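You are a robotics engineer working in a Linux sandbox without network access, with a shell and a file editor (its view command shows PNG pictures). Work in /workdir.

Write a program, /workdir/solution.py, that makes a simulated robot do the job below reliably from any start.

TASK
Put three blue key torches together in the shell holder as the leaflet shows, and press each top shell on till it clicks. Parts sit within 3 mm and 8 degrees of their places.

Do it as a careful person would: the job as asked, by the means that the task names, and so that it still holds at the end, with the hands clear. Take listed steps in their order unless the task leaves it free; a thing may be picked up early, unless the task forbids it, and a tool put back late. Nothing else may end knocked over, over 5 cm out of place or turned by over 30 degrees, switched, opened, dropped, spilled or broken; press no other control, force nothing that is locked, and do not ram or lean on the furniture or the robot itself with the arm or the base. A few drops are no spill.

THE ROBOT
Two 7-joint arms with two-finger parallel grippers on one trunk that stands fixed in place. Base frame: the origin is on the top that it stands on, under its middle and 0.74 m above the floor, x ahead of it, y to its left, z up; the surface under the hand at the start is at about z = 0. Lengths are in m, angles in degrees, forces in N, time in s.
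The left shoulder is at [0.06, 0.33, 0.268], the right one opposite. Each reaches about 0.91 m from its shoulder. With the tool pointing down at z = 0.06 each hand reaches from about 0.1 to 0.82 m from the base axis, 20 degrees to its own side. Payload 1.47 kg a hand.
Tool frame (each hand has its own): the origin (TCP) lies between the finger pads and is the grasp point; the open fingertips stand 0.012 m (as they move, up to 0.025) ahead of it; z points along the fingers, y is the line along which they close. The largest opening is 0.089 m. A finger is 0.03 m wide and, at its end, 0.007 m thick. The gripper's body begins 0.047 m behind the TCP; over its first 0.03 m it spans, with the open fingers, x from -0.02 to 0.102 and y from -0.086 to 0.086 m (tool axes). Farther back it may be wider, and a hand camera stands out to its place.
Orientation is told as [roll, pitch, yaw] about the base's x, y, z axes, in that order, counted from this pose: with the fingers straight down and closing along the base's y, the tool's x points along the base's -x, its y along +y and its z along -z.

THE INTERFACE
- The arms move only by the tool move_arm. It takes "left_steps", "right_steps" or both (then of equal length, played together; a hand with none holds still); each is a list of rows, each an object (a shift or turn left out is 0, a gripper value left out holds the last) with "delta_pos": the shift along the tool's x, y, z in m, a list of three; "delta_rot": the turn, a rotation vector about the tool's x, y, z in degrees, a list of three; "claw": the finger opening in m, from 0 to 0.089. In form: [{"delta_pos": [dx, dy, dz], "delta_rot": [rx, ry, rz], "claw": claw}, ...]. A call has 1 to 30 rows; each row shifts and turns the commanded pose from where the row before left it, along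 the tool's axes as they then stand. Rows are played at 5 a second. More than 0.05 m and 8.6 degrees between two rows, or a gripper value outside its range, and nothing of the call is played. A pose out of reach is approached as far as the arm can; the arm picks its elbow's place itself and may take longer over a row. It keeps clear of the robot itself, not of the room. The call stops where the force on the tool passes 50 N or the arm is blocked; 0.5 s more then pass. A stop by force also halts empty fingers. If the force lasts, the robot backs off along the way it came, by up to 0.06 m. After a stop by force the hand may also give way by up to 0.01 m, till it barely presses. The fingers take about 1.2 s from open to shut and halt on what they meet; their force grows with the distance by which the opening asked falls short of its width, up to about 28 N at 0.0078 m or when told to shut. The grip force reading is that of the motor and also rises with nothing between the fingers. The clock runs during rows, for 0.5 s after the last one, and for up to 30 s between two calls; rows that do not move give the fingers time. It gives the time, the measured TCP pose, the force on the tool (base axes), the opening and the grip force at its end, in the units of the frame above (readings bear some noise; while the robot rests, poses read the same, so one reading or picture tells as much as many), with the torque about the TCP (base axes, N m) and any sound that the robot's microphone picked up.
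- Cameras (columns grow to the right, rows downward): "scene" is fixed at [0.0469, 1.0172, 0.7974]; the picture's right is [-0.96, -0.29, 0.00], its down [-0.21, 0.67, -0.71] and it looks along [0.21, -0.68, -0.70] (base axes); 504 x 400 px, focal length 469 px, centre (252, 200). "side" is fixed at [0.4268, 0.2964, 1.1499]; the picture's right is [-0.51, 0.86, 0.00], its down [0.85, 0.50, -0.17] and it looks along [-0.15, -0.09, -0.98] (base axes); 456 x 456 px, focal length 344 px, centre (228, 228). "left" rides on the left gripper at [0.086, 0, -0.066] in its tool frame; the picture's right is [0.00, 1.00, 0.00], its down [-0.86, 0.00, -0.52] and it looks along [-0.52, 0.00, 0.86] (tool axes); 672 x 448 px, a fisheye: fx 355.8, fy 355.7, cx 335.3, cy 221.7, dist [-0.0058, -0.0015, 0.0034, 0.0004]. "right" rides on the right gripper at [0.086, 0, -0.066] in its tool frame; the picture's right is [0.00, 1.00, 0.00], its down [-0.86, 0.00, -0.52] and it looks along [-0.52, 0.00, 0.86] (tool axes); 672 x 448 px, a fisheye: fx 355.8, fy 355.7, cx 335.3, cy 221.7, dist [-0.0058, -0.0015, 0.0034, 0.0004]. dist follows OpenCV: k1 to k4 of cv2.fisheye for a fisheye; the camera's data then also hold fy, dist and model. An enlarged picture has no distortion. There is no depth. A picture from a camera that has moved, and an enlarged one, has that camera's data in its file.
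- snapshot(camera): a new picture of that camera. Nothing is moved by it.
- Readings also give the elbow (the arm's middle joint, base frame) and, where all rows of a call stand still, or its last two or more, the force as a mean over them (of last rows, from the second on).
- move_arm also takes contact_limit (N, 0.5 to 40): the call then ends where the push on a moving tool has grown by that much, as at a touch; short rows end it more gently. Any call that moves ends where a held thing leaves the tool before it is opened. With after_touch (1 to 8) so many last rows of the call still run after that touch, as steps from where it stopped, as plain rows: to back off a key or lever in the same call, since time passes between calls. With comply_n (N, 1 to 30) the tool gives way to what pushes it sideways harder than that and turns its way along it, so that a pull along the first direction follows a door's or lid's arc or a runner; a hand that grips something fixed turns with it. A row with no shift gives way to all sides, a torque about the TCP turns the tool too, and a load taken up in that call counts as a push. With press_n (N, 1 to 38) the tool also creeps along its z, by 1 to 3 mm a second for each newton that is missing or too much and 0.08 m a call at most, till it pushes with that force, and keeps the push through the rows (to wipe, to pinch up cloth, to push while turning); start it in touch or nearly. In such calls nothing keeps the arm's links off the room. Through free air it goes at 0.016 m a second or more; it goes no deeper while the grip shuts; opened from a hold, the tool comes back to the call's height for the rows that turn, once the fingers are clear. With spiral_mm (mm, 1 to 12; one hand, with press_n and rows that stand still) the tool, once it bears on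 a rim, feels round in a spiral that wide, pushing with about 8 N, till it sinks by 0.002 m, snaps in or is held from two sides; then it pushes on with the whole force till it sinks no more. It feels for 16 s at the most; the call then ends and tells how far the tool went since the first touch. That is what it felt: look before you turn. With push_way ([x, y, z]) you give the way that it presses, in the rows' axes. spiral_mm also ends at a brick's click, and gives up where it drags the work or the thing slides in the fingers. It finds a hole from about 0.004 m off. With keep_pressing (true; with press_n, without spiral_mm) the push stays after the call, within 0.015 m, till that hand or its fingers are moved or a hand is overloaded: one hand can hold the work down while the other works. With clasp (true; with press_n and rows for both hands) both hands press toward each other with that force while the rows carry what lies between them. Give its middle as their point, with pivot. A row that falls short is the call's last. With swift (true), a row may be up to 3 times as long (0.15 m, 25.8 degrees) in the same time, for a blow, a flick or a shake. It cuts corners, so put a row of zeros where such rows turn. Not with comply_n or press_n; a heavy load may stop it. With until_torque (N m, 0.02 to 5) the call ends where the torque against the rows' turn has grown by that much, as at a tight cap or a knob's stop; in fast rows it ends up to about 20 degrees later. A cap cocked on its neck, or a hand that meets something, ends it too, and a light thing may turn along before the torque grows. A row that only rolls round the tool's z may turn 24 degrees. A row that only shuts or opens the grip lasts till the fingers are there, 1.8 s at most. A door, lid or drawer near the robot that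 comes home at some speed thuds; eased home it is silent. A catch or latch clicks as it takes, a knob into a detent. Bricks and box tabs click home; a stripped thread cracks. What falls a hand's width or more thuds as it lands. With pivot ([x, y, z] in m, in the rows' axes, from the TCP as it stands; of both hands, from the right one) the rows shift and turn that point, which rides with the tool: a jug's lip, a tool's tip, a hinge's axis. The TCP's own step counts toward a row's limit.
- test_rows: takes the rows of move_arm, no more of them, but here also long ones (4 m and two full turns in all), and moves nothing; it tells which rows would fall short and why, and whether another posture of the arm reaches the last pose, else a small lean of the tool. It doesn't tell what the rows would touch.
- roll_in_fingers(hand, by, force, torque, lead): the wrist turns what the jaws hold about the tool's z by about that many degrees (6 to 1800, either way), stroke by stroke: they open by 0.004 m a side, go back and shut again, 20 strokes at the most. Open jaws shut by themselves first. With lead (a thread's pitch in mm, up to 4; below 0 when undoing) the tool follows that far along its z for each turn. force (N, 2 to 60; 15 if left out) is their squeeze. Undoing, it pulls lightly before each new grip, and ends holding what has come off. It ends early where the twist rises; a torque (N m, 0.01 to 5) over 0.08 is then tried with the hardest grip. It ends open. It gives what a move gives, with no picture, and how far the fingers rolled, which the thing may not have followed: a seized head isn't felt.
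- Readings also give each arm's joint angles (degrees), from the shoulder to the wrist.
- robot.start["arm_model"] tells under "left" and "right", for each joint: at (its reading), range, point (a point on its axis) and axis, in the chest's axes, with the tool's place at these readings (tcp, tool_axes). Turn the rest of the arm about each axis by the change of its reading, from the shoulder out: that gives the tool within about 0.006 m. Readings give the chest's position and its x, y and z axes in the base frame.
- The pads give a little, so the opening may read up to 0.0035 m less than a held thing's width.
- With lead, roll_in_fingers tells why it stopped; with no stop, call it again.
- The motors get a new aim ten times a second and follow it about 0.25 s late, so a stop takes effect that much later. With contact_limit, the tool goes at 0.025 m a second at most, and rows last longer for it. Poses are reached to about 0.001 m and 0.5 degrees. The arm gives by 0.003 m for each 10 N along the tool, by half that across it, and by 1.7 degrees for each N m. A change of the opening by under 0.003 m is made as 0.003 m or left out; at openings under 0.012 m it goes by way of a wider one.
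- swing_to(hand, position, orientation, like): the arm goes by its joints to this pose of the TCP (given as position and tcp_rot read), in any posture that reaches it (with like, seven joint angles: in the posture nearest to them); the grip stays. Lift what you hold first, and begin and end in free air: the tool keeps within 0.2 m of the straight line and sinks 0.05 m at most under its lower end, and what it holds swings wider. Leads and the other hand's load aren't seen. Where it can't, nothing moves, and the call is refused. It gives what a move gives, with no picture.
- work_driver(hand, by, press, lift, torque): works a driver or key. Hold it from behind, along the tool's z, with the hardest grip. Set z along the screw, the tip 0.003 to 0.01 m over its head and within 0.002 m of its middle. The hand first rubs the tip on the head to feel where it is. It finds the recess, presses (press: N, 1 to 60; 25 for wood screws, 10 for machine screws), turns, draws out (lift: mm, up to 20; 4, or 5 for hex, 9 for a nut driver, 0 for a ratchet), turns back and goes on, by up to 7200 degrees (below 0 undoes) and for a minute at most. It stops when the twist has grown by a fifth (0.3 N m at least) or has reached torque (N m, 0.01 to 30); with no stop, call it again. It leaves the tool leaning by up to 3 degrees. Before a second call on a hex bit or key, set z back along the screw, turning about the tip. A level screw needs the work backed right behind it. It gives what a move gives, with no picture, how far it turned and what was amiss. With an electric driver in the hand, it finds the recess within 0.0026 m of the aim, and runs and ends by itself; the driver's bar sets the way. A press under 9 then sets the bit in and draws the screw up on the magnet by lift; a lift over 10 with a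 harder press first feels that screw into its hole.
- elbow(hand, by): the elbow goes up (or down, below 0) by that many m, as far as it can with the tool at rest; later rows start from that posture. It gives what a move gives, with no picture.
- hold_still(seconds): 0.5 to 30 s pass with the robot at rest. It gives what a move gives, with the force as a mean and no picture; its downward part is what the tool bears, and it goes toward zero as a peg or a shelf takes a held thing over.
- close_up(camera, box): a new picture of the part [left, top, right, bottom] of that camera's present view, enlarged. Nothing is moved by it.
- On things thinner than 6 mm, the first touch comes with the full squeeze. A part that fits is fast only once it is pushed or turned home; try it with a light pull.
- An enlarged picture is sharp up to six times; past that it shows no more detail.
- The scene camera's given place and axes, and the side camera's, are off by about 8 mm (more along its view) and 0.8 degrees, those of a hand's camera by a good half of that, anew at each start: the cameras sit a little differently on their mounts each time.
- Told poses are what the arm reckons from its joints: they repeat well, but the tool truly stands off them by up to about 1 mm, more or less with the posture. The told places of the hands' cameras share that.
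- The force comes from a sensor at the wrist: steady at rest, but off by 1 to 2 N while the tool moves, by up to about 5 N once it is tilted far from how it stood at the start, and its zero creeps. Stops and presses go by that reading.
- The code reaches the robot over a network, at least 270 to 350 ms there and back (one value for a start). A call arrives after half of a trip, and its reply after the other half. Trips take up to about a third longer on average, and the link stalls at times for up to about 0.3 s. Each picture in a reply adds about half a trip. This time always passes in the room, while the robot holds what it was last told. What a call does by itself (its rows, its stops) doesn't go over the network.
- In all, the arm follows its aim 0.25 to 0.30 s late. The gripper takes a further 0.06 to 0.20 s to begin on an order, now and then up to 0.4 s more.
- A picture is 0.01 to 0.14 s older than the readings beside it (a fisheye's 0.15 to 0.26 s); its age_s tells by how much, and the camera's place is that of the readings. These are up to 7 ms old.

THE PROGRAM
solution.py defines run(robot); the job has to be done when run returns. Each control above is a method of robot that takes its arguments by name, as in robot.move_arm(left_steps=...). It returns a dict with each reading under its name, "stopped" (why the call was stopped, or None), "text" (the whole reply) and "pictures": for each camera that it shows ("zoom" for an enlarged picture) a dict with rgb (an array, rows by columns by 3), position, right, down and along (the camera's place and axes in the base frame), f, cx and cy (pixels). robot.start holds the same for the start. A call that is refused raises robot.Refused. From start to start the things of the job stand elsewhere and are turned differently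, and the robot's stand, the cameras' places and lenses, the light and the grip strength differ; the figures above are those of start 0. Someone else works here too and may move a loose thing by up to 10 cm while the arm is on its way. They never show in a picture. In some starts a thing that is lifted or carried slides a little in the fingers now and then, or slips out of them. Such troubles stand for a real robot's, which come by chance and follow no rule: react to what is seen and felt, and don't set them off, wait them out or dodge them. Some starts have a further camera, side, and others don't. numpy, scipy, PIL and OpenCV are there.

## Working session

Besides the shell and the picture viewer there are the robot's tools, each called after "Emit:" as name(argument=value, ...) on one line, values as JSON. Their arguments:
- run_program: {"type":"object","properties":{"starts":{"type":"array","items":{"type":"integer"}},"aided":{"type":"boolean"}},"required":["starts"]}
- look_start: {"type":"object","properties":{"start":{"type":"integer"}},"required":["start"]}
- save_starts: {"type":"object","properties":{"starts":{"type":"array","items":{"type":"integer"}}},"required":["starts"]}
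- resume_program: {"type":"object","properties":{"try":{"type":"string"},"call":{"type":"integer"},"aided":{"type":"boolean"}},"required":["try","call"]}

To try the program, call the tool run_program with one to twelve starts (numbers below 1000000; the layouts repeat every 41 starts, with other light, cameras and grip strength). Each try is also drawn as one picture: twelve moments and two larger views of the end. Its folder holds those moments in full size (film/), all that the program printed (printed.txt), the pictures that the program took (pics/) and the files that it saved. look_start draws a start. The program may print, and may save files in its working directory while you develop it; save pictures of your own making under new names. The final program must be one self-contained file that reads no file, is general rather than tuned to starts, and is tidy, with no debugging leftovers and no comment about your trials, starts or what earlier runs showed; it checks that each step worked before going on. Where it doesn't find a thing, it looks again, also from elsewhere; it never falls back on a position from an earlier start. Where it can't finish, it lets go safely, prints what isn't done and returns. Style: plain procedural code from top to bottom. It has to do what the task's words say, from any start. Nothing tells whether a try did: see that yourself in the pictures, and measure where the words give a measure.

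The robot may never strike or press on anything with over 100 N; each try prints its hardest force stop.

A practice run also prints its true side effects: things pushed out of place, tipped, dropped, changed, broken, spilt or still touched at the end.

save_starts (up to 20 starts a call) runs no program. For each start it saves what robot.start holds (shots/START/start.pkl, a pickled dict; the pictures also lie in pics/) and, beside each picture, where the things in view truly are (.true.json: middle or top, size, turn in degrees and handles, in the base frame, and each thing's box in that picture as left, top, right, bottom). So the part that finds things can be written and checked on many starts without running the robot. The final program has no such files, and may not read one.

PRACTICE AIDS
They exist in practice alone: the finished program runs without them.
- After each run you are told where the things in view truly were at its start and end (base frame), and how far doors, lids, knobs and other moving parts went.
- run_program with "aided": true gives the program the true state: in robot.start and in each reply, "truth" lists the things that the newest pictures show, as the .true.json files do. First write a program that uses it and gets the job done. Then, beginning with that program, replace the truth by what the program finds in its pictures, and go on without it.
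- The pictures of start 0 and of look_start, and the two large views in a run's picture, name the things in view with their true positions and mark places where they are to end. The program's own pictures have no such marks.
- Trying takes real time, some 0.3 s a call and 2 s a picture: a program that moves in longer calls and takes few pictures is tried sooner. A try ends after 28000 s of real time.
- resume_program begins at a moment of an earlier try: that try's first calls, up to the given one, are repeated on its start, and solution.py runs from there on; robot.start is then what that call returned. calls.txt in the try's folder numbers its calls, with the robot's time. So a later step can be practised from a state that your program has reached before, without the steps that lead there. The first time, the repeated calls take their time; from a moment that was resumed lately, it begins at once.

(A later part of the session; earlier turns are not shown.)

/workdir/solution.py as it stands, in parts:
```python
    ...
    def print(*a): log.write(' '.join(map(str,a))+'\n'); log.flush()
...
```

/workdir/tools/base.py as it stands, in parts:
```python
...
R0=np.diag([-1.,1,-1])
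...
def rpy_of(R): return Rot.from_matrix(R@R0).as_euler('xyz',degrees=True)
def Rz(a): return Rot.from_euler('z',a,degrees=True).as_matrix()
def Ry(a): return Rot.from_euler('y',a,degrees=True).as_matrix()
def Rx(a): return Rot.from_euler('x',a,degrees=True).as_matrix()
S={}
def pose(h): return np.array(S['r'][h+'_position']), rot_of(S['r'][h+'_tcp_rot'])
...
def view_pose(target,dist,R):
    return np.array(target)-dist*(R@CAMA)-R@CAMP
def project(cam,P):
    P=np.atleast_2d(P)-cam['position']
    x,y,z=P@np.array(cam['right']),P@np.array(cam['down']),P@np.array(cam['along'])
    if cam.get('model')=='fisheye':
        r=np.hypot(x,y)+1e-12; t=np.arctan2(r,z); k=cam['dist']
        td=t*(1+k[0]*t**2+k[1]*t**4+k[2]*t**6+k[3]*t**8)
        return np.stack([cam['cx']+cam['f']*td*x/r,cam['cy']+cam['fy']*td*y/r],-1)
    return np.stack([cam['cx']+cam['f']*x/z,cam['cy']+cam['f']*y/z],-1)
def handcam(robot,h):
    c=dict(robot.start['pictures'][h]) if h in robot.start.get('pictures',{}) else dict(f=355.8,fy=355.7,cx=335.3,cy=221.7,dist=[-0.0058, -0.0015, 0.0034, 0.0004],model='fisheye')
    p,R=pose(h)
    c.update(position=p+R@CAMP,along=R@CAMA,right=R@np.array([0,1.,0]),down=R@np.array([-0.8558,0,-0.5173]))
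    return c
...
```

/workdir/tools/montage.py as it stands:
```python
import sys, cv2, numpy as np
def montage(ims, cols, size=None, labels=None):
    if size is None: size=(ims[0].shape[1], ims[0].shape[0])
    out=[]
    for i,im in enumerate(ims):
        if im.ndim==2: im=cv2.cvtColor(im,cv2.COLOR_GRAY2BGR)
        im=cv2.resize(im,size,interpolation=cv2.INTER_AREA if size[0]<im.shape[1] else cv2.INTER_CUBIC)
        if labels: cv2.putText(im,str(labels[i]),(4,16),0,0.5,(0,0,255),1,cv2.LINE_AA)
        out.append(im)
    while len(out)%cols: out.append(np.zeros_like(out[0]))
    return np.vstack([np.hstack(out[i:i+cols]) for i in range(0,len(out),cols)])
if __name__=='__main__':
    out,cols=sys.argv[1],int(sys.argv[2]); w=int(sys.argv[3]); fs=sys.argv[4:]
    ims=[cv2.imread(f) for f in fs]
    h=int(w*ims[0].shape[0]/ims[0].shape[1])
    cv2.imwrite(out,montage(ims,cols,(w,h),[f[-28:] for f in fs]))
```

View /workdir/v/m.png

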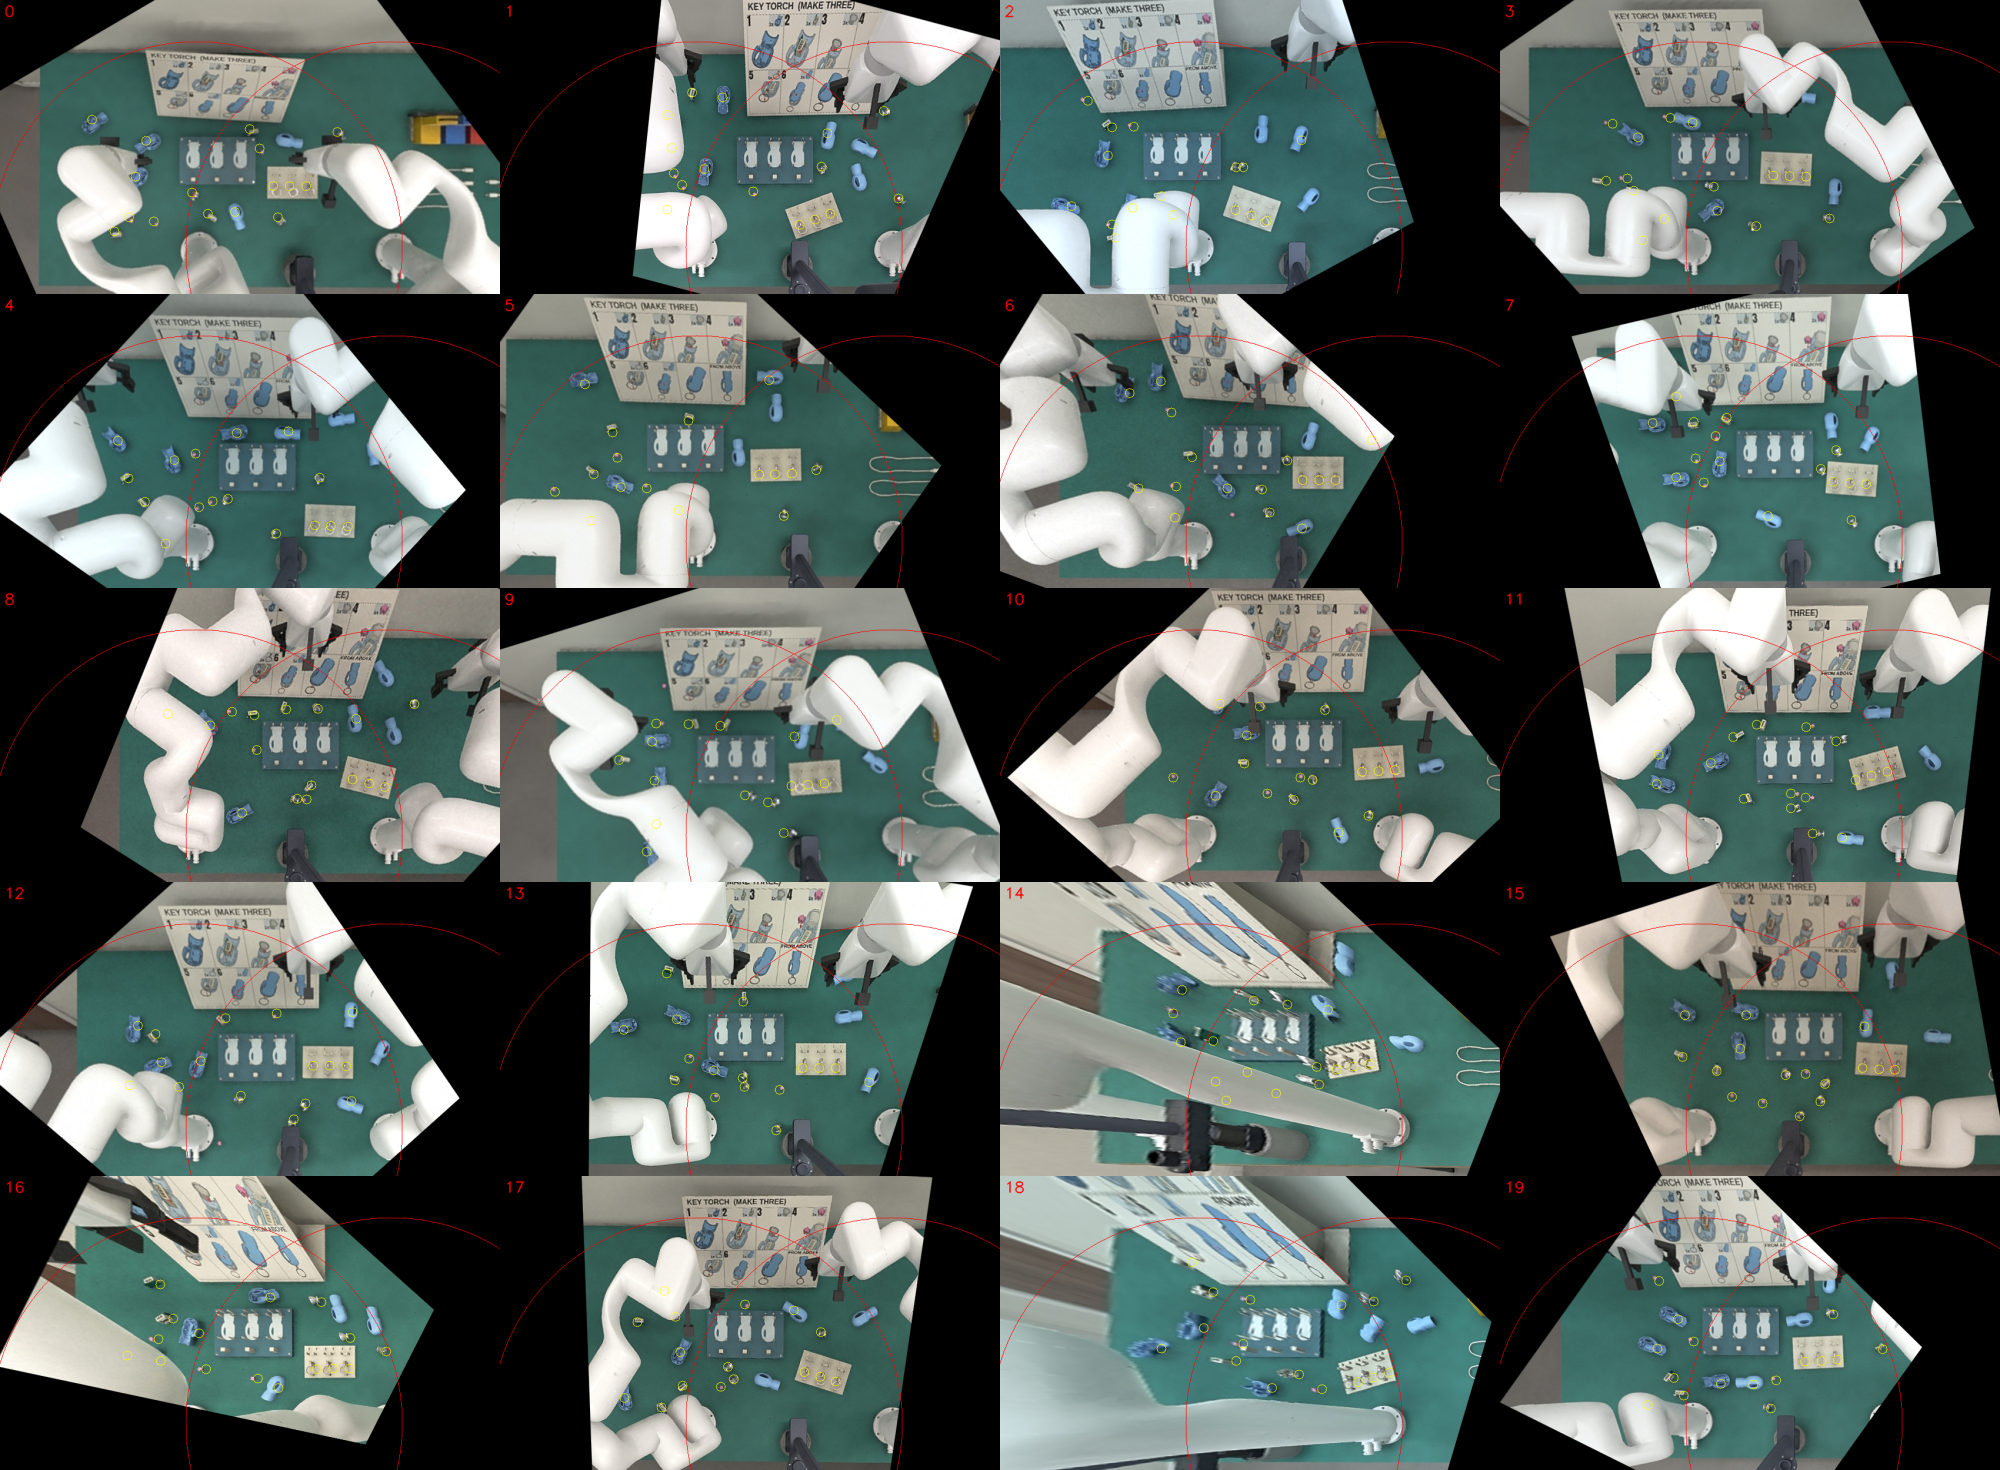

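```bash
cd /workdir; cat >> tools/base.py <<'E'
SH={'left':np.array([0.06,0.33]),'right':np.array([0.06,-0.33])}
CMD={}
LOG=open('log.txt','w')
def log(*a): LOG.write(' '.join(map(str,a))+'\n'); LOG.flush()
def init(robot):
    S['r']=robot.start
    for h in SH: CMD[h]=pose(h)
def split(h,p,R):
    d=p[:2]-SH[h]; az=np.degrees(np.arctan2(d[1],d[0]))
    a=R[:,2]; ax=np.cross([0,0,-1.],a); s=np.linalg.norm(ax)
    T=Rot.from_rotvec(ax/s*np.arctan2(s,-a[2])).as_matrix() if s>1e-9 else np.eye(3)
    V=T.T@R; yaw=np.degrees(np.arctan2(-V[1,0],-V[0,0]))
    tv=Rz(-yaw)@Rot.from_matrix(T).as_rotvec(degrees=True)
    return np.array([np.linalg.norm(d),az,p[2],(yaw-az)%360,tv[0],tv[1]])
def join(h,s):
    p=np.r_[SH[h]+s[0]*np.array([np.cos(np.radians(s[1])),np.sin(np.radians(s[1]))]),s[2]]
    return p,Rz(s[1]+s[3])@Rot.from_rotvec([s[4],s[5],0],degrees=True).as_matrix()@R0
def path_rows(h,poses,start=None,step=0.045,ang=8.0):
    pa,Ra=start or CMD[h]; rows=[]
    for pb,Rb in poses:
        a,b=split(h,pa,Ra),split(h,np.array(pb,float),Rb)
        n=1
        while True:
            P=[join(h,a+(b-a)*i/n) for i in range(n+1)]
            rr=[{'delta_pos':(A[1].T@(B[0]-A[0])).tolist(),'delta_rot':Rot.from_matrix(A[1].T@B[1]).as_rotvec(degrees=True).tolist()} for A,B in zip(P,P[1:])]
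            if all(np.linalg.norm(r['delta_pos'])<=step and np.linalg.norm(r['delta_rot'])<=ang for r in rr): break
            n+=1
        rows+=rr; pa,Ra=np.array(pb,float),Rb
    return rows
def mv(robot,h,poses,claw=None,extra=0,step=0.045,**kw):
    rows=path_rows(h,poses,step=step)+[{} for i in range(extra)]
    if claw is not None: rows[0]['claw']=claw
    for i in range(0,len(rows),30):
        S['r']=r=robot.move_arm(**{h+'_steps':rows[i:i+30]},**kw)
        if r['stopped']: break
    p,R=np.array(poses[-1][0],float),poses[-1][1]; q,Q=pose(h)
    e=(q-p)*1000; er=Rot.from_matrix(Q@R.T).as_rotvec(degrees=True)
    log('mv',h,np.round(p*1000,1),np.round(rpy_of(R)),'err',np.round(e,1),np.round(er,1),r[h+'_joint angles'],r[h+'_finger_gap'],r[h+'_contact_force'],r['stopped'] or '')
    CMD[h]=(p,R) if not r['stopped'] and np.linalg.norm(e)<4 else (q,Q)
    return r
def shot(robot,h,P,rad,tag):
    c=handcam(robot,h); u,v=project(c,np.array(P,float))[0]
    k=max(20,355.8*rad/np.linalg.norm(np.array(P)-c['position']))
    box=[int(max(0,u-k)),int(max(0,v-k)),int(min(672,u+k)),int(min(448,v+k))]
    r=robot.close_up(camera=h,box=box); z=r['pictures']['zoom']
    S.setdefault('shots',[]).append(dict(z,tag=tag,hand=h,P=P,read={k:v for k,v in S['r'].items() if k not in('pictures','text')}))
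    return z
def dump(): pickle.dump(S['shots'],open('shots.pkl','wb'))
def yp(yaw,pitch=0,roll=0): return Rz(yaw)@Ry(pitch)@Rx(roll)@R0
E
cat tools/base.py - > solution.py <<'E'
def run(robot):
    init(robot); h='left'
    mv(robot,'right',[([0.3,-0.5,0.3],yp(150))])
    mv(robot,h,[([0.3,0.55,0.3],yp(220))])
    def test(r,az,rel,lean=0):
        d=np.array([np.cos(np.radians(az)),np.sin(np.radians(az))])
        R=Rz(az)@Ry(lean)@Rz(rel)@R0
        p=np.r_[SH[h]+r*d,0.026]
        rows=path_rows(h,[(p-R[:,2]*0.08,R),(p,R)],step=0.1,ang=20)
        t=robot.test_rows(left_steps=rows)
        log(r,az,rel,lean,len(rows),{k:v for k,v in t.items() if k!='text'} if r==0.1 and rel==180 and lean==0 else '',t['text'][:260].replace('\n',' | '))
    for r in (0.1,0.12,0.14,0.16,0.18):
        for rel in (180,90): test(r,20,rel)
    for r in (0.1,0.12): test(r,20,180,15);test(r,20,90,15)
    for r in (0.68,0.71,0.73): test(r,20,180)
    for r in (0.76,0.8): test(r,20,180,-15)
    H=[0.36,0.275,0.006]
    for yaw,pitch,d in ((180,0,0.26),(180,31,0.3),(120,10,0.26),(60,10,0.26),(30,31,0.3),(240,10,0.26),(300,10,0.26),(330,-10,0.26)):
        R=yp(yaw,pitch); mv(robot,h,[(view_pose(H,d,R),R)],extra=2); shot(robot,h,H,0.13,'holder')
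    for yaw,pitch,d in ((300,-25,0.16),(270,-25,0.16),(90,-25,0.16),(30,-25,0.16)):
        R=yp(yaw,pitch); mv(robot,h,[(view_pose(H,d,R)+[0,0,0.05],R),(view_pose(H,d,R),R)],extra=2); shot(robot,h,H,0.07,'pegs')
    mv(robot,h,[([0.35,0.4,0.2],yp(90))])
    for tag,P,rad,views in (('bottom',[0.299,0.538,0.01],0.05,((135,31),(149,-15),(239,-15),(329,-15),(59+20,-15),(239,-40))),):
      for yaw,pitch in views:
        R=yp(yaw,pitch); d=0.2 if pitch>0 else 0.16; mv(robot,h,[(view_pose(P,d,R),R)],extra=2); shot(robot,h,P,rad,tag)
    dump()
E
```

```text
(no output)
```

Emit:
run_program(starts=[0])

```text
start 0: the program ran to its end; ended at 92 s after 59 calls; force stops 0; side effects: none; picture: runs/006_start0/film.png
truly, at the start (base frame, m): bottom shell middle [0.299, 0.538, 0.01], turned 149.0 degrees; cell module middle [0.462, 0.151, 0.009], turned 101.0 degrees; lamp reflector middle [0.245, 0.347, 0.012], turned -34.0 degrees; large button middle [0.395, 0.118, 0.004], turned 59.0 degrees; swivel ring middle [0.268, 0.071, 0.013], turned 0.0 degrees; bottom shell middle [0.493, 0.687, 0.01], turned -55.0 degrees; cell module middle [0.174, 0.293, 0.009], turned 59.0 degrees; lamp reflector middle [0.161, 0.054, 0.012], turned 130.0 degrees; large button middle [0.161, 0.561, 0.004], turned 88.0 degrees; swivel ring middle [0.268, 0.015, 0.013], turned 0.0 degrees; bottom shell middle [0.421, 0.503, 0.01], turned 121.0 degrees; cell module middle [0.113, 0.612, 0.009], turned 93.0 degrees; lamp reflector middle [0.451, -0.147, 0.012], turned 31.0 degrees; large button middle [0.148, 0.477, 0.004], turned -86.0 degrees; swivel ring middle [0.268, -0.041, 0.013], turned 0.0 degrees; top shell middle [0.179, 0.201, 0.008], turned -159.0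 degrees
truly, at the end (base frame, m): bottom shell middle [0.299, 0.538, 0.01], turned 149.0 degrees; cell module middle [0.462, 0.151, 0.009], turned 101.0 degrees; lamp reflector middle [0.245, 0.347, 0.012], turned -34.0 degrees; large button middle [0.395, 0.118, 0.004], turned 59.0 degrees; swivel ring middle [0.268, 0.071, 0.013], turned 0.0 degrees; bottom shell middle [0.493, 0.687, 0.01], turned -55.0 degrees; cell module middle [0.174, 0.293, 0.009], turned 59.0 degrees; lamp reflector middle [0.161, 0.054, 0.012], turned 130.0 degrees; large button middle [0.161, 0.561, 0.004], turned 88.0 degrees; swivel ring middle [0.268, 0.015, 0.013], turned 0.0 degrees; bottom shell middle [0.421, 0.503, 0.01], turned 121.0 degrees; cell module middle [0.113, 0.612, 0.009], turned 93.0 degrees; lamp reflector middle [0.451, -0.147, 0.012], turned 31.0 degrees; large button middle [0.148, 0.477, 0.004], turned -86.0 degrees; swivel ring middle [0.268, -0.041, 0.013], turned 0.0 degrees; top shell middle [0.179, 0.201, 0.008], turned -159.0 degrees
```

```bash
cd /workdir; cat runs/006*/log.txt
```

```text
mv right [ 300. -500.  300.] [  0.   0. 150.] err [-0.6 -0.4 -0.2] [ 0.1 -0.3  0. ] [-17.6, -38.1, -13.3, 137.4, -8.1, 79.9, 3.3] 0.0888 [-0.2, 0.1, 0.0] 
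mv left [300. 550. 300.] [   0.    0. -140.] err [ 0.1 -0.5  0.7] [-0.1  0.  -0.3] [-14.0, -33.0, -22.0, 132.6, -11.9, 78.8, 9.3] 0.0888 [0.2, 0.3, 0.4] 
0.1 20 180 0 5 {'stopped': None, 'left hand would fall short': "row 4, 5 (row 4: the arm would meet the robot's body; short by 0.041 m and 2.0 degrees; no clear posture reaches the last pose from here; it does with the tool turned by [-27.0, 13.0, 0.0] degrees about the base axes)", 'pictures': {}} left hand would fall short: row 4, 5 (row 4: the arm would meet the robot's body; short by 0.041 m and 2.0 degrees; no clear posture reaches the last pose from here; it does with the tool turned by [-27.0, 13.0, 0.0] degrees about the base axes)
0.1 20 90 0 7  left hand would fall short: row 5, 6, 7 (row 5: the arm would meet the robot's body; short by 0.014 m and 5.0 degrees; no clear posture reaches the last pose from here)
0.12 20 180 0 5  left hand would fall short: row 4, 5 (row 4: joint 2, 4 at its end (1 is at the shoulder); short by 0.011 m and 1.0 degrees; no clear posture reaches the last pose from here; it does with the tool turned by [-14.0, 6.0, 0.0] degrees about the base axes)
0.12 20 90 0 7  left hand would fall short: row 6, 7 (row 6: the arm would meet the robot's body; short by 0.046 m and 17.0 degrees; no clear posture reaches the last pose from here)
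0.14 20 180 0 4  left hand would fall short: row 4 (row 4: joint 2, 4 at its end (1 is at the shoulder); short by 0.071 m and 0.0 degrees; another posture of the arm reaches the last pose)
0.14 20 90 0 7  left hand would fall short: row 6, 7 (row 6: the arm would meet the robot's body; short by 0.025 m and 10.0 degrees; no clear posture reaches the last pose from here; it does with the tool turned by [-27.0, 13.0, 0.0] degrees about the base axes)
0.16 20 180 0 4  left hand would fall short: row 4 (row 4: joint 2, 4 at its end (1 is at the shoulder); short by 0.041 m and 0.0 degrees; another posture of the arm reaches the last pose)
0.16 20 90 0 7  left hand would fall short: row 7 (row 7: the arm would meet the robot's body; short by 0.072 m and 0.0 degrees; no clear posture reaches the last pose from here; it does with the tool turned by [-14.0, 6.0, 0.0] degrees about the base axes)
0.18 20 180 0 4  every row is in reach
0.18 20 90 0 7  every row is in reach
0.1 20 180 15 5  left hand would fall short: row 5 (row 5: the arm would meet the robot's body; short by 0.024 m and 0.0 degrees; no clear posture reaches the last pose from here; it does with the tool turned by [-13.0, 6.0, 3.0] degrees about the base axes)
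0.1 20 90 15 7  left hand would fall short: row 6, 7 (row 6: the arm would meet the robot's body; short by 0.023 m and 9.0 degrees; no clear posture reaches the last pose from here)
0.12 20 180 15 4  every row is in reach
0.12 20 90 15 7  left hand would fall short: row 7 (row 7: the arm would meet the robot's body; short by 0.068 m and 0.0 degrees; no clear posture reaches the last pose from here)
0.68 20 180 0 6  every row is in reach
0.71 20 180 0 7  every row is in reach
0.73 20 180 0 7  left hand would fall short: row 6, 7 (row 6: the arm is stretched; short by 0.014 m and 0.0 degrees; no clear posture reaches the last pose from here; it does with the tool turned by [5.0, -14.0, 0.0] degrees about the base axes)
0.76 20 180 -15 7  every row is in reach
0.8 20 180 -15 7  left hand would fall short: row 7 (row 7: the arm is stretched; short by 0.05 m and 0.0 degrees; no clear posture reaches the last pose from here; it does with the tool turned by [10.0, -28.0, 0.0] degrees about the base axes)
mv left [408.5 275.  162.5] [  0.   0. 180.] err [-0.6  0.2  0.2] [-0.1  0.1  0.1] [10.4, -17.7, -1.5, 146.4, -0.4, 51.4, 9.4] 0.0888 [-0.1, 0.1, 0.2] 
mv left [321.1 275.  205.1] [  0.  31. 180.] err [-0.7  0.4  0.4] [-0.1 -0.1  0. ] [14.1, -77.4, 5.2, 180.6, -4.5, 46.8, 18.9] 0.0888 [0.2, 0.5, -0.1] 
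mv left [370.3 257.2 168.6] [  0.  10. 120.] err [-0.2 -0.2  1. ] [ 0.1  0.2 -0.2] [35.1, -34.3, -26.4, 157.3, -9.6, 47.9, -42.1] 0.0888 [0.0, 0.3, 0.2] 
mv left [349.7 257.2 168.6] [ 0. 10. 60.] err [-0.1  0.1  0.2] [-0.2  0.  -0.1] [51.1, -36.1, -41.5, 152.2, -15.2, 59.8, -95.9] 0.0888 [-0.2, 0.0, 0.2] 
mv left [393.7 294.5 205.1] [ 0. 31. 30.] err [0.4 0.  0.9] [ 0.1 -0.2  0. ] [83.8, -18.7, -81.4, 123.0, -0.5, 85.4, -142.7] 0.0888 [-0.5, 0.3, 0.3] 
mv left [370.3 292.8 168.6] [   0.   10. -120.] err [-0.3 -0.5  0.5] [ 0.1  0.2 -0.1] [-11.8, -32.4, 24.3, 155.8, 4.3, 51.0, 66.7] 0.0888 [0.0, 0.2, 0.2] 
mv left [349.7 292.8 168.6] [ -0.  10. -60.] err [-0.5 -0.2  1.2] [-0.   0.2 -0.3] [-25.4, -32.1, 36.0, 150.6, 11.3, 62.9, 119.3] 0.0888 [0.1, 0.1, 0.2] 
mv left [295.1 312.5 151.7] [  0. -10. -30.] err [-0.4 -0.2  0.7] [-0.  -0.2  0.1] [-20.7, -60.6, 23.2, 173.0, 30.5, 60.5, 128.5] 0.0888 [0.0, 0.4, 0.1] 
mv left [346.5 298.4  71.6] [  0. -25. -60.] err [-0.8 -0.2  0.6] [-0.2 -0.1  0.3] [-3.7, -22.1, 2.4, 171.1, 53.4, 28.8, 71.8] 0.0888 [0.2, 0.4, 0.0] 
mv left [360.  302.   71.6] [  0. -25. -90.] err [-0.8  0.3  0.5] [ 0.2  0.1 -0.1] [-5.8, -11.1, -2.0, 159.1, 37.5, 42.1, 51.7] 0.0888 [0.0, 0.4, 0.1] 
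mv left [360.  248.   71.6] [  0. -25.  90.] err [-0.4 -0.5 -0. ] [ 0.   0.  -0.1] [13.3, -4.2, 14.8, 150.8, -28.1, 49.1, -40.6] 0.0888 [0.0, -0.2, 0.1] 
mv left [336.6 261.5  71.6] [ -0. -25.  30.] err [-0.2 -0.4  0.3] [ 0.  -0.1 -0.2] [11.6, -25.4, 7.3, 175.1, -50.5, 20.1, -85.1] 0.0888 [0.1, 0.1, 0.1] 
mv left [350. 400. 200.] [ 0.  0. 90.] err [-0.6  0.3  0.6] [-0.  -0.3  0. ] [7.8, -35.5, -19.5, 151.5, -12.6, 62.7, -92.5] 0.0888 [-0.3, 0.0, 0.5] 
mv left [271.3 565.7 109.1] [  0.  31. 135.] err [-0.9 -0.4  0.6] [0.  0.  0.1] [0.6, -25.1, -67.2, 152.4, 8.7, 48.2, -113.8] 0.0888 [0.2, 0.4, 0.2] 
mv left [312.1 530.2  79.3] [  0. -15. 149.] err [-0.3 -0.8  1. ] [ 0.4 -0.2  0.1] [-12.5, -8.2, -19.2, 152.1, -23.3, 44.8, -44.3] 0.0888 [-0.3, 0.3, 0.2] 
mv left [306.8 551.1  79.3] [   0.  -15. -121.] err [-0.7 -0.2  0.9] [ 0.1  0.  -0.1] [-19.4, -1.0, -24.6, 143.2, 4.2, 52.2, 11.9] 0.0888 [-0.1, 0.0, 0.3] 
mv left [285.9 545.8  79.3] [  0. -15. -31.] err [-0.5 -0.   0.6] [ 0.1 -0.  -0.2] [-29.9, -16.2, -21.8, 161.9, 16.7, 32.2, 83.6] 0.0888 [0.1, 0.5, -0.2] 
mv left [296.1 523.   79.3] [  0. -15.  79.] err [-0.6 -0.1  0.8] [-0.  -0.1 -0.2] [-11.3, -23.6, -29.9, 167.7, -47.0, 29.0, -100.6] 0.0888 [0.0, 0.1, 0.1] 
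mv left [321.2 575.   66.4] [   0.  -40. -121.] err [-0.1  0.3  0.9] [-0.1  0.1 -0.2] [-26.0, 27.1, -23.8, 113.5, 15.5, 82.6, -0.3] 0.0888 [-0.1, 0.6, 0.3] 
```

```bash
cd /workdir; cat > tools/geo.py <<'E'
import numpy as np, cv2, pickle, glob, sys
from scipy.spatial.transform import Rotation as Rot
from scipy.optimize import least_squares
from scipy.spatial import cKDTree
from scipy import ndimage as ndi
sys.path.insert(0,'/workdir/tools')
from montage import montage
def Rz(a): return Rot.from_euler('z',a,degrees=True).as_matrix()
def load(run): return pickle.load(open(glob.glob(f'/workdir/runs/{run}*/shots.pkl')[0],'rb'))
def campose(c,he=np.zeros(6)):
    A=np.stack([c['right'],c['down'],c['along']],1); U,_,V=np.linalg.svd(A); A=U@V
    return np.array(c['position'])*1000+A@he[:3], A@Rot.from_rotvec(he[3:],degrees=True).as_matrix()
def proj(c,he,P):
    p,A=campose(c,he); Q=(np.asarray(P,float)-p)@A
    return np.stack([c['cx']-.5+c['f']*Q[...,0]/Q[...,2],c['cy']-.5+c['f']*Q[...,1]/Q[...,2]],-1)
def rays(c,he,uv):
    p,A=campose(c,he); uv=np.asarray(uv,float)
    d=np.stack([(uv[...,0]-c['cx']+.5)/c['f'],(uv[...,1]-c['cy']+.5)/c['f'],np.ones(uv.shape[:-1])],-1)@A.T
    return p,d
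def back(c,he,uv,z):
    p,d=rays(c,he,uv); return p+d*((z-p[2])/d[...,2])[...,None]
def plane(c,he,o,ex,ey,ext,res,grid=5,mark=True):
    us=np.arange(ext[0],ext[1],res); vs=np.arange(ext[3],ext[2],-res)
    U,V=np.meshgrid(us,vs); P=np.array(o)+U[...,None]*np.array(ex)+V[...,None]*np.array(ey)
    uv=proj(c,he,P).astype(np.float32); im=cv2.remap(np.ascontiguousarray(c['rgb'][:,:,::-1]),uv[...,0],uv[...,1],cv2.INTER_CUBIC)
    if mark:
        o2=im.copy()
        for u in range(int(np.ceil(ext[0]/grid))*grid,int(ext[1])+1,grid):
            x=int(round((u-ext[0])/res)); cv2.line(o2,(x,0),(x,len(vs)),(0,255,255),1); cv2.putText(im,str(u),(x+2,12),0,0.4,(0,0,255),1,cv2.LINE_AA)
        for v in range(int(np.ceil(ext[2]/grid))*grid,int(ext[3])+1,grid):
            y=int(round((ext[3]-v)/res)); cv2.line(o2,(0,y),(len(us),y),(0,255,255),1); cv2.putText(im,str(v),(2,y-2),0,0.4,(0,0,255),1,cv2.LINE_AA)
        im=cv2.addWeighted(im,0.72,o2,0.28,0)
    return im
def subpix_contours(g,mask,minlen=60):
    cs,_=cv2.findContours(mask.astype(np.uint8),cv2.RETR_LIST,cv2.CHAIN_APPROX_NONE); out=[]
    gs=cv2.GaussianBlur(g.astype(np.float32),(0,0),0.8)
    for c in cs:
        if len(c)<minlen: continue
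        c=ndi.gaussian_filter1d(c[:,0].astype(float),2,axis=0,mode='wrap'); t=np.roll(c,-1,0)-np.roll(c,1,0); t/=np.linalg.norm(t,axis=1)[:,None]+1e-9
        n=np.stack([t[:,1],-t[:,0]],1); s=np.arange(-3,3.01,0.25)
        P=c[:,None]+n[:,None]*s[None,:,None]
        v=ndi.map_coordinates(gs,[P[...,1],P[...,0]],order=3,mode='nearest'); d=np.abs(np.gradient(v,axis=1))
        w=np.maximum(d-0.5*d.max(1,keepdims=True),0); out.append(c+n*((w*s).sum(1)/(w.sum(1)+1e-9))[:,None])
    return out
E
cat > tools/cal0.py <<'E'
from geo import *
sh=[s for s in load('006') if s['tag']=='holder']
E=[]
for s in sh:
    g=s['rgb'][...,0].astype(np.float32)
    yy,xx=np.mgrid[:g.shape[0],:g.shape[1]]; P=back(s,np.zeros(6),np.stack([xx,yy],-1),6)
    reg=(abs(P[...,0]-380)<62)&(abs(P[...,1]-275)<112)
    lo,hi=np.percentile(g[reg],[40,90]); m=(g>(lo+hi)/2)&reg
    m=cv2.morphologyEx(m.astype(np.uint8),cv2.MORPH_OPEN,np.ones((3,3)))
    pts=np.vstack(subpix_contours(g,m,100))
    # drop pegs and fingers
    rb=cv2.GaussianBlur(s['rgb'][...,0].astype(np.float32)-s['rgb'][...,2],(0,0),1); bad=cv2.dilate(((rb>12)|(cv2.GaussianBlur(s['rgb'][...,2],(0,0),1)<60)).astype(np.uint8),np.ones((9,9)))
    pts=pts[bad[pts[:,1].astype(int).clip(0,g.shape[0]-1),pts[:,0].astype(int).clip(0,g.shape[1]-1)]==0]
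    E.append(pts); print(len(pts),end=' ')
ref=1
x=np.r_[np.zeros(6),6.]
for it in range(25):
    R=back(sh[ref],x[:6],E[ref],x[6])[:,:2]; T=cKDTree(R)
    _,nn=T.query(R,5); N=np.array([np.linalg.svd(R[i]-R[i].mean(0))[2][1] for i in nn])
    M=[]
    for k,s in enumerate(sh):
        if k==ref: continue
        d,i=T.query(back(s,x[:6],E[k],x[6])[:,:2]); ok=d<max(0.8,12*0.8**it); M.append((k,ok,i[ok]))
    def res(x,parts=False):
        R=back(sh[ref],x[:6],E[ref],x[6])[:,:2]
        r=[((back(sh[k],x[:6],E[k][ok],x[6])[:,:2]-R[i])*N[i]).sum(1) for k,ok,i in M]
        return r if parts else np.concatenate(r)
    x=least_squares(res,x,loss='soft_l1',f_scale=0.3).x
print(np.round(x,3),[(len(r),round(r.std(),3)) for r in res(x,True)])
for (k,ok,i),r in zip(M,res(x,True)):
    Q=R[i]-R.mean(0); J=np.c_[N[i],(N[i]*np.c_[-Q[:,1],Q[:,0]]).sum(1)/57.3,(N[i]*Q).sum(1)/100]; a=np.linalg.lstsq(J,r,rcond=None)[0]; print(k,np.round(a,2),np.round((r-J@a).std(),3))
np.save('/workdir/tools/he0_left.npy',x)
cv2.imwrite('/workdir/v/m.png',plane(sh[1],x[:6],[0,0,x[6]],[0,-1,0],[1,0,0],(-410,-140,270,450),0.15,10))
E
cd tools; python3 cal0.py
```

```text
1603 1794 1574 1449 1641 1579 1436 974 [-0.375  3.688  3.824  0.117  0.213 -0.942  8.302] [(1510, np.float64(0.121)), (1532, np.float64(0.293)), (1422, np.float64(0.16)), (1626, np.float64(0.146)), (1550, np.float64(0.153)), (1424, np.float64(0.152)), (967, np.float64(0.12))]
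0 [0.16 0.04 0.04 0.03] 0.076
2 [-0.18 -0.3   0.03  0.11] 0.062
3 [0.12 0.15 0.   0.04] 0.06
4 [-0.05  0.12 -0.04 -0.1 ] 0.081
5 [-0.07 -0.16 -0.01  0.02] 0.055
6 [-0.21 -0.07 -0.05 -0.09] 0.068
7 [-0.12 -0.03  0.   -0.  ] 0.094
```

View /workdir/v/m.png

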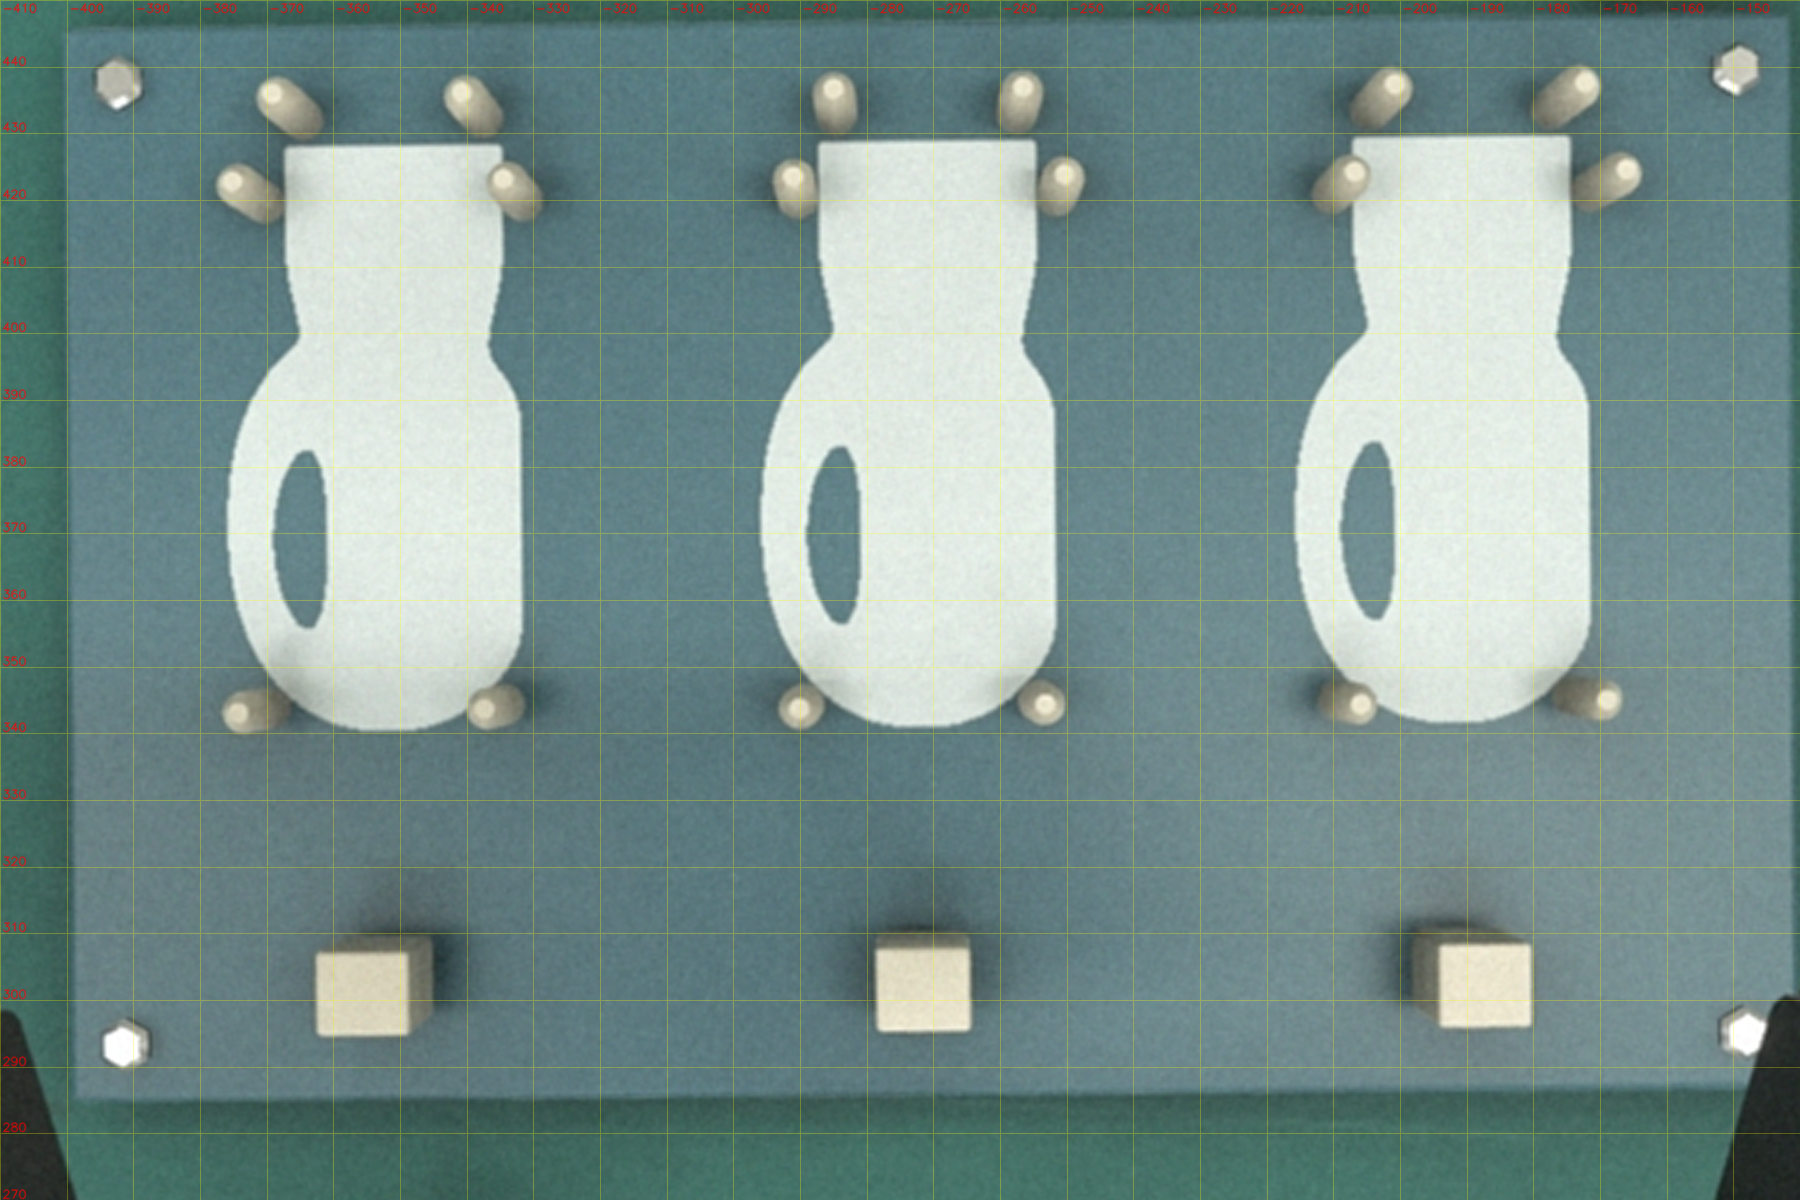

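```bash
cd /workdir/tools; cat > outline.py <<'E'
from geo import *
x=np.load('he0_left.npy'); he=x[:6]
s=[s for s in load('006') if s['tag']=='holder'][1]
res=0.1; yaw=0.55; R=Rz(yaw); o=np.array([385.0,271.2,x[6]])
ims=[plane(s,he,o+R[:,1]*80*k,R[:,0],R[:,1],(-55,55,-30,35),res,mark=False)[...,2].astype(np.float32) for k in (-1,0,1)]
for im in ims:
    m=(im>170); n,l,st,_=cv2.connectedComponentsWithStats(cv2.morphologyEx(m.astype(np.uint8),cv2.MORPH_OPEN,np.ones((25,25)))); k=1+st[1:,4].argmax(); print(-55+st[k,0]*res,-55+(st[k,0]+st[k,2])*res,35-st[k,1]*res,35-(st[k,1]+st[k,3])*res)
im=np.max(ims,0)*0+np.median(ims,0)
m=cv2.morphologyEx((im>160).astype(np.uint8),cv2.MORPH_OPEN,np.ones((5,5)))
cs=subpix_contours(cv2.GaussianBlur(im,(0,0),2),m,300)
cs=[np.c_[-55+c[:,0]*res,35-c[:,1]*res] for c in cs]
for c in cs: print(len(c),c.min(0),c.max(0))
c=max(cs,key=len)
for xx in (42,40,35,30,25,20,15,10,5,0,-10,-20,-25,-30,-35,-40,-43):
    k=abs(c[:,0]-xx)<0.1; print(xx,np.round([c[k,1].min(),c[k,1].max()],2),end='; ')
pickle.dump(cs,open('outline.pkl','wb'))
sh=[s for s in load('006') if s['tag']=='bottom']
R=Rz(149); o=np.array([299,538,0])-R[:,1]*3
cv2.imwrite('../v/m.png',plane(sh[0],he,o+[0,0,16],R[:,0],R[:,1],(-48,48,-23,28),0.055,5))
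E
python3 outline.py
```

```text
-43.9 43.900000000000006 24.7 -19.5
-43.8 43.900000000000006 24.799999999999997 -19.400000000000006
-43.5 44.0 24.799999999999997 -19.400000000000006
566 [-28.47279646   9.92079317] [-1.77748219 18.16578832]
2270 [-43.86326915 -19.32862023] [43.93935042 24.88465734]
42 [-16.88  15.65]; 40 [-16.99  15.68]; 35 [-16.81  15.55]; 30 [-16.85  15.73]; 25 [-16.56  15.42]; 20 [-15.67  14.42]; 15 [-14.81  13.95]; 10 [-16.31  18.53]; 5 [-18.91  21.56]; 0 [-19.33  23.32]; -10 [-19.32  24.82]; -20 [-19.3   24.48]; -25 [-19.31  23.49]; -30 [-18.97  21.89]; -35 [-16.83  18.97]; -40 [-12.19  13.8 ]; -43 [-6.21  8.71]; 
```

View /workdir/v/m.png

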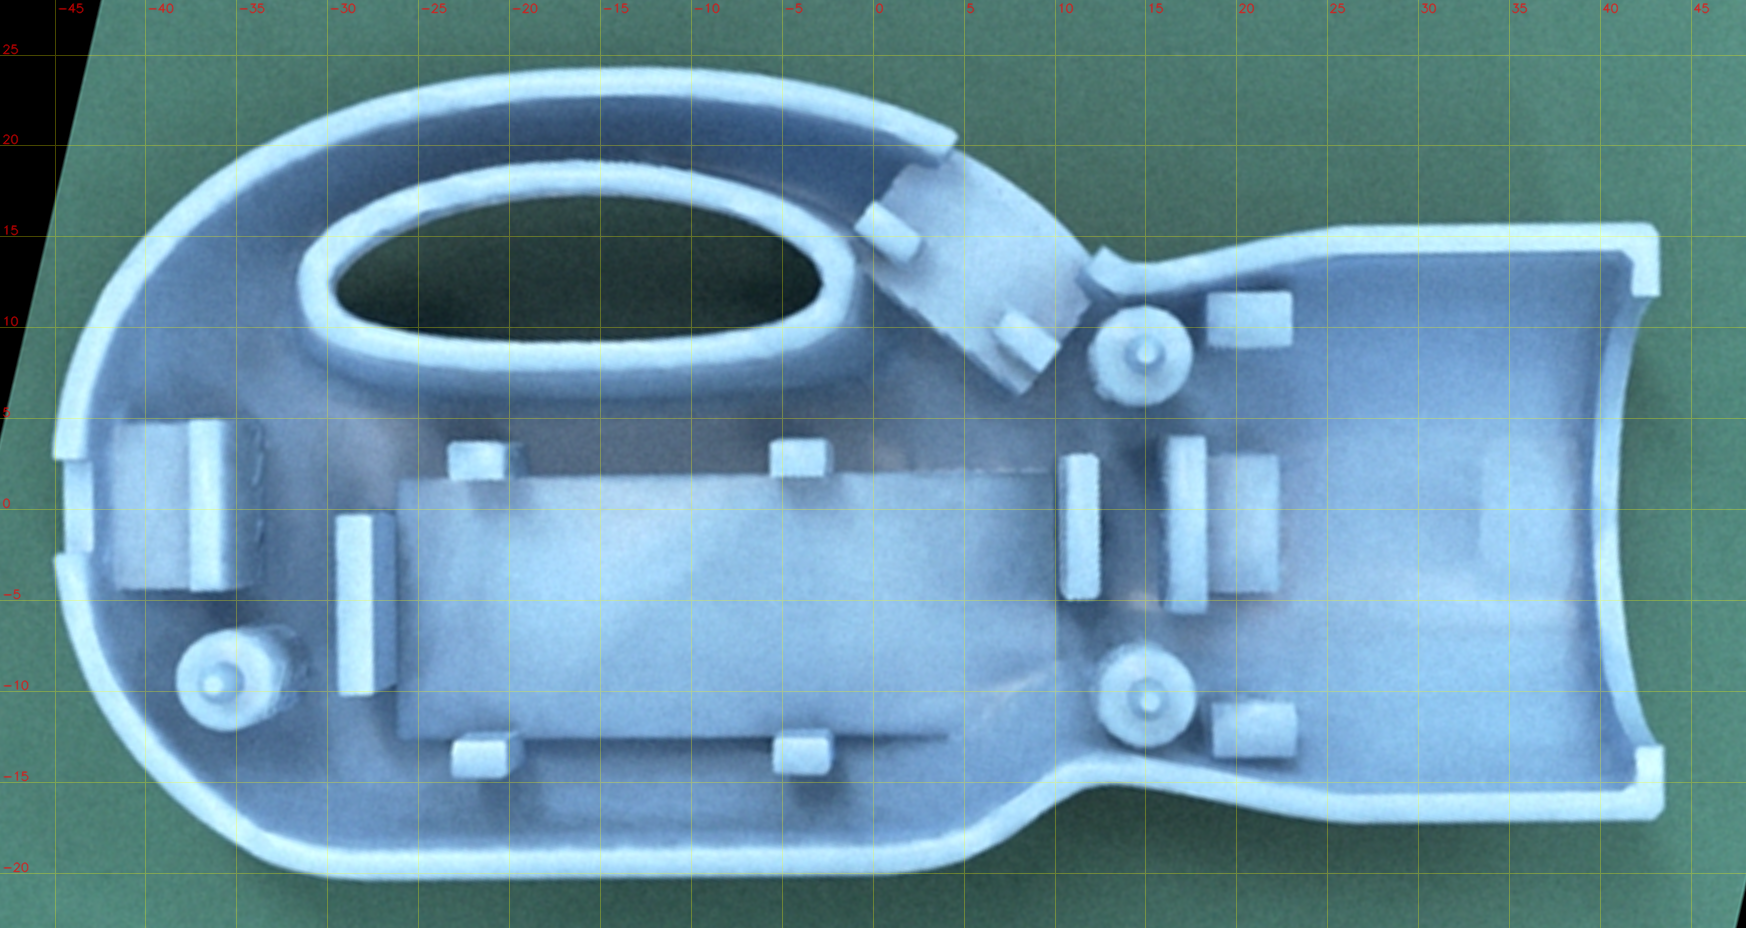

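```bash
cd /workdir; cat tools/base.py - > solution.py <<'E'
def run(robot):
    init(robot); h='left'
    mv(robot,'right',[([0.3,-0.5,0.3],yp(150))])
    mv(robot,h,[([0.3,0.55,0.3],yp(220))])
    def views(h,tag,P,rad,vs,d0=0.17,d1=0.14):
      for yaw,pitch in vs:
        R=yp(yaw,pitch); d=d0 if pitch>0 else d1; p=view_pose(P,d,R)
        mv(robot,h,[(np.r_[CMD[h][0][:2],0.14],CMD[h][1]),(np.r_[p[:2],0.14],R),(p,R)],extra=2); shot(robot,h,P,rad,tag)
    views(h,'cell',[0.113,0.612,0.009],0.026,((93+240,31),(93+180,-15),(93+90,-15),(93+45,-15),(3,-15),(3,-35)))
    views(h,'button',[0.161,0.561,0.004],0.014,((88+240,31),(88+180,-15),(88+90,-15),(88+45,-15),(178,-35)))
    views(h,'ring',[0.268,0.071,0.013],0.034,((45,31),(0,-15),(90,-15),(180,-15),(90,-38)))
    views(h,'tray',[0.285,0.015,0.005],0.1,((45,31),),d0=0.3)
    views(h,'top',[0.377,-0.003,0.008],0.06,((45,31),(0,-15),(90,-15),(180,-15),(90,-38)),d0=0.22,d1=0.18)
    mv(robot,h,[([0.4,0.2,0.2],yp(90))])
    mv(robot,h,[([0.35,0.4,0.2],yp(180))])
    h='right'
    H=[0.38,0.24,0.008]
    mv(robot,'left',[([0.2,0.65,0.25],yp(200))])
    views(h,'refl',[0.451,-0.147,0.012],0.022,((121,31),(121,-15),(211,-15),(301,-15),(301,-38)))
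    for yaw,pitch,d in ((180,0,0.26),(130,0,0.26),(90,10,0.26),(240,10,0.26),(300,10,0.26),(0,0,0.26)):
        R=yp(yaw,pitch); mv(robot,h,[(view_pose(H,d,R),R)],extra=2); shot(robot,h,H,0.13,'holderR')
    # gripper seen by the other hand
    mv(robot,h,[([0.28,-0.1,0.25],yp(90))]); R=yp(90,-58.85)
    G=np.array([0.28,0.22,0.16])
    mv(robot,h,[(view_pose(G,0.28,R),R)])
    for yaw,g in ((90,0.03),(90,0.089),(180,0.03),(270,0.013)):
        mv(robot,'left',[(G,yp(yaw))],claw=g,extra=5); shot(robot,h,G+[0,0,0.04],0.125,'grip')
        shot(robot,h,G+[0,0,0.0],0.05,'grip')
    dump()
E
```

```text
(no output)
```

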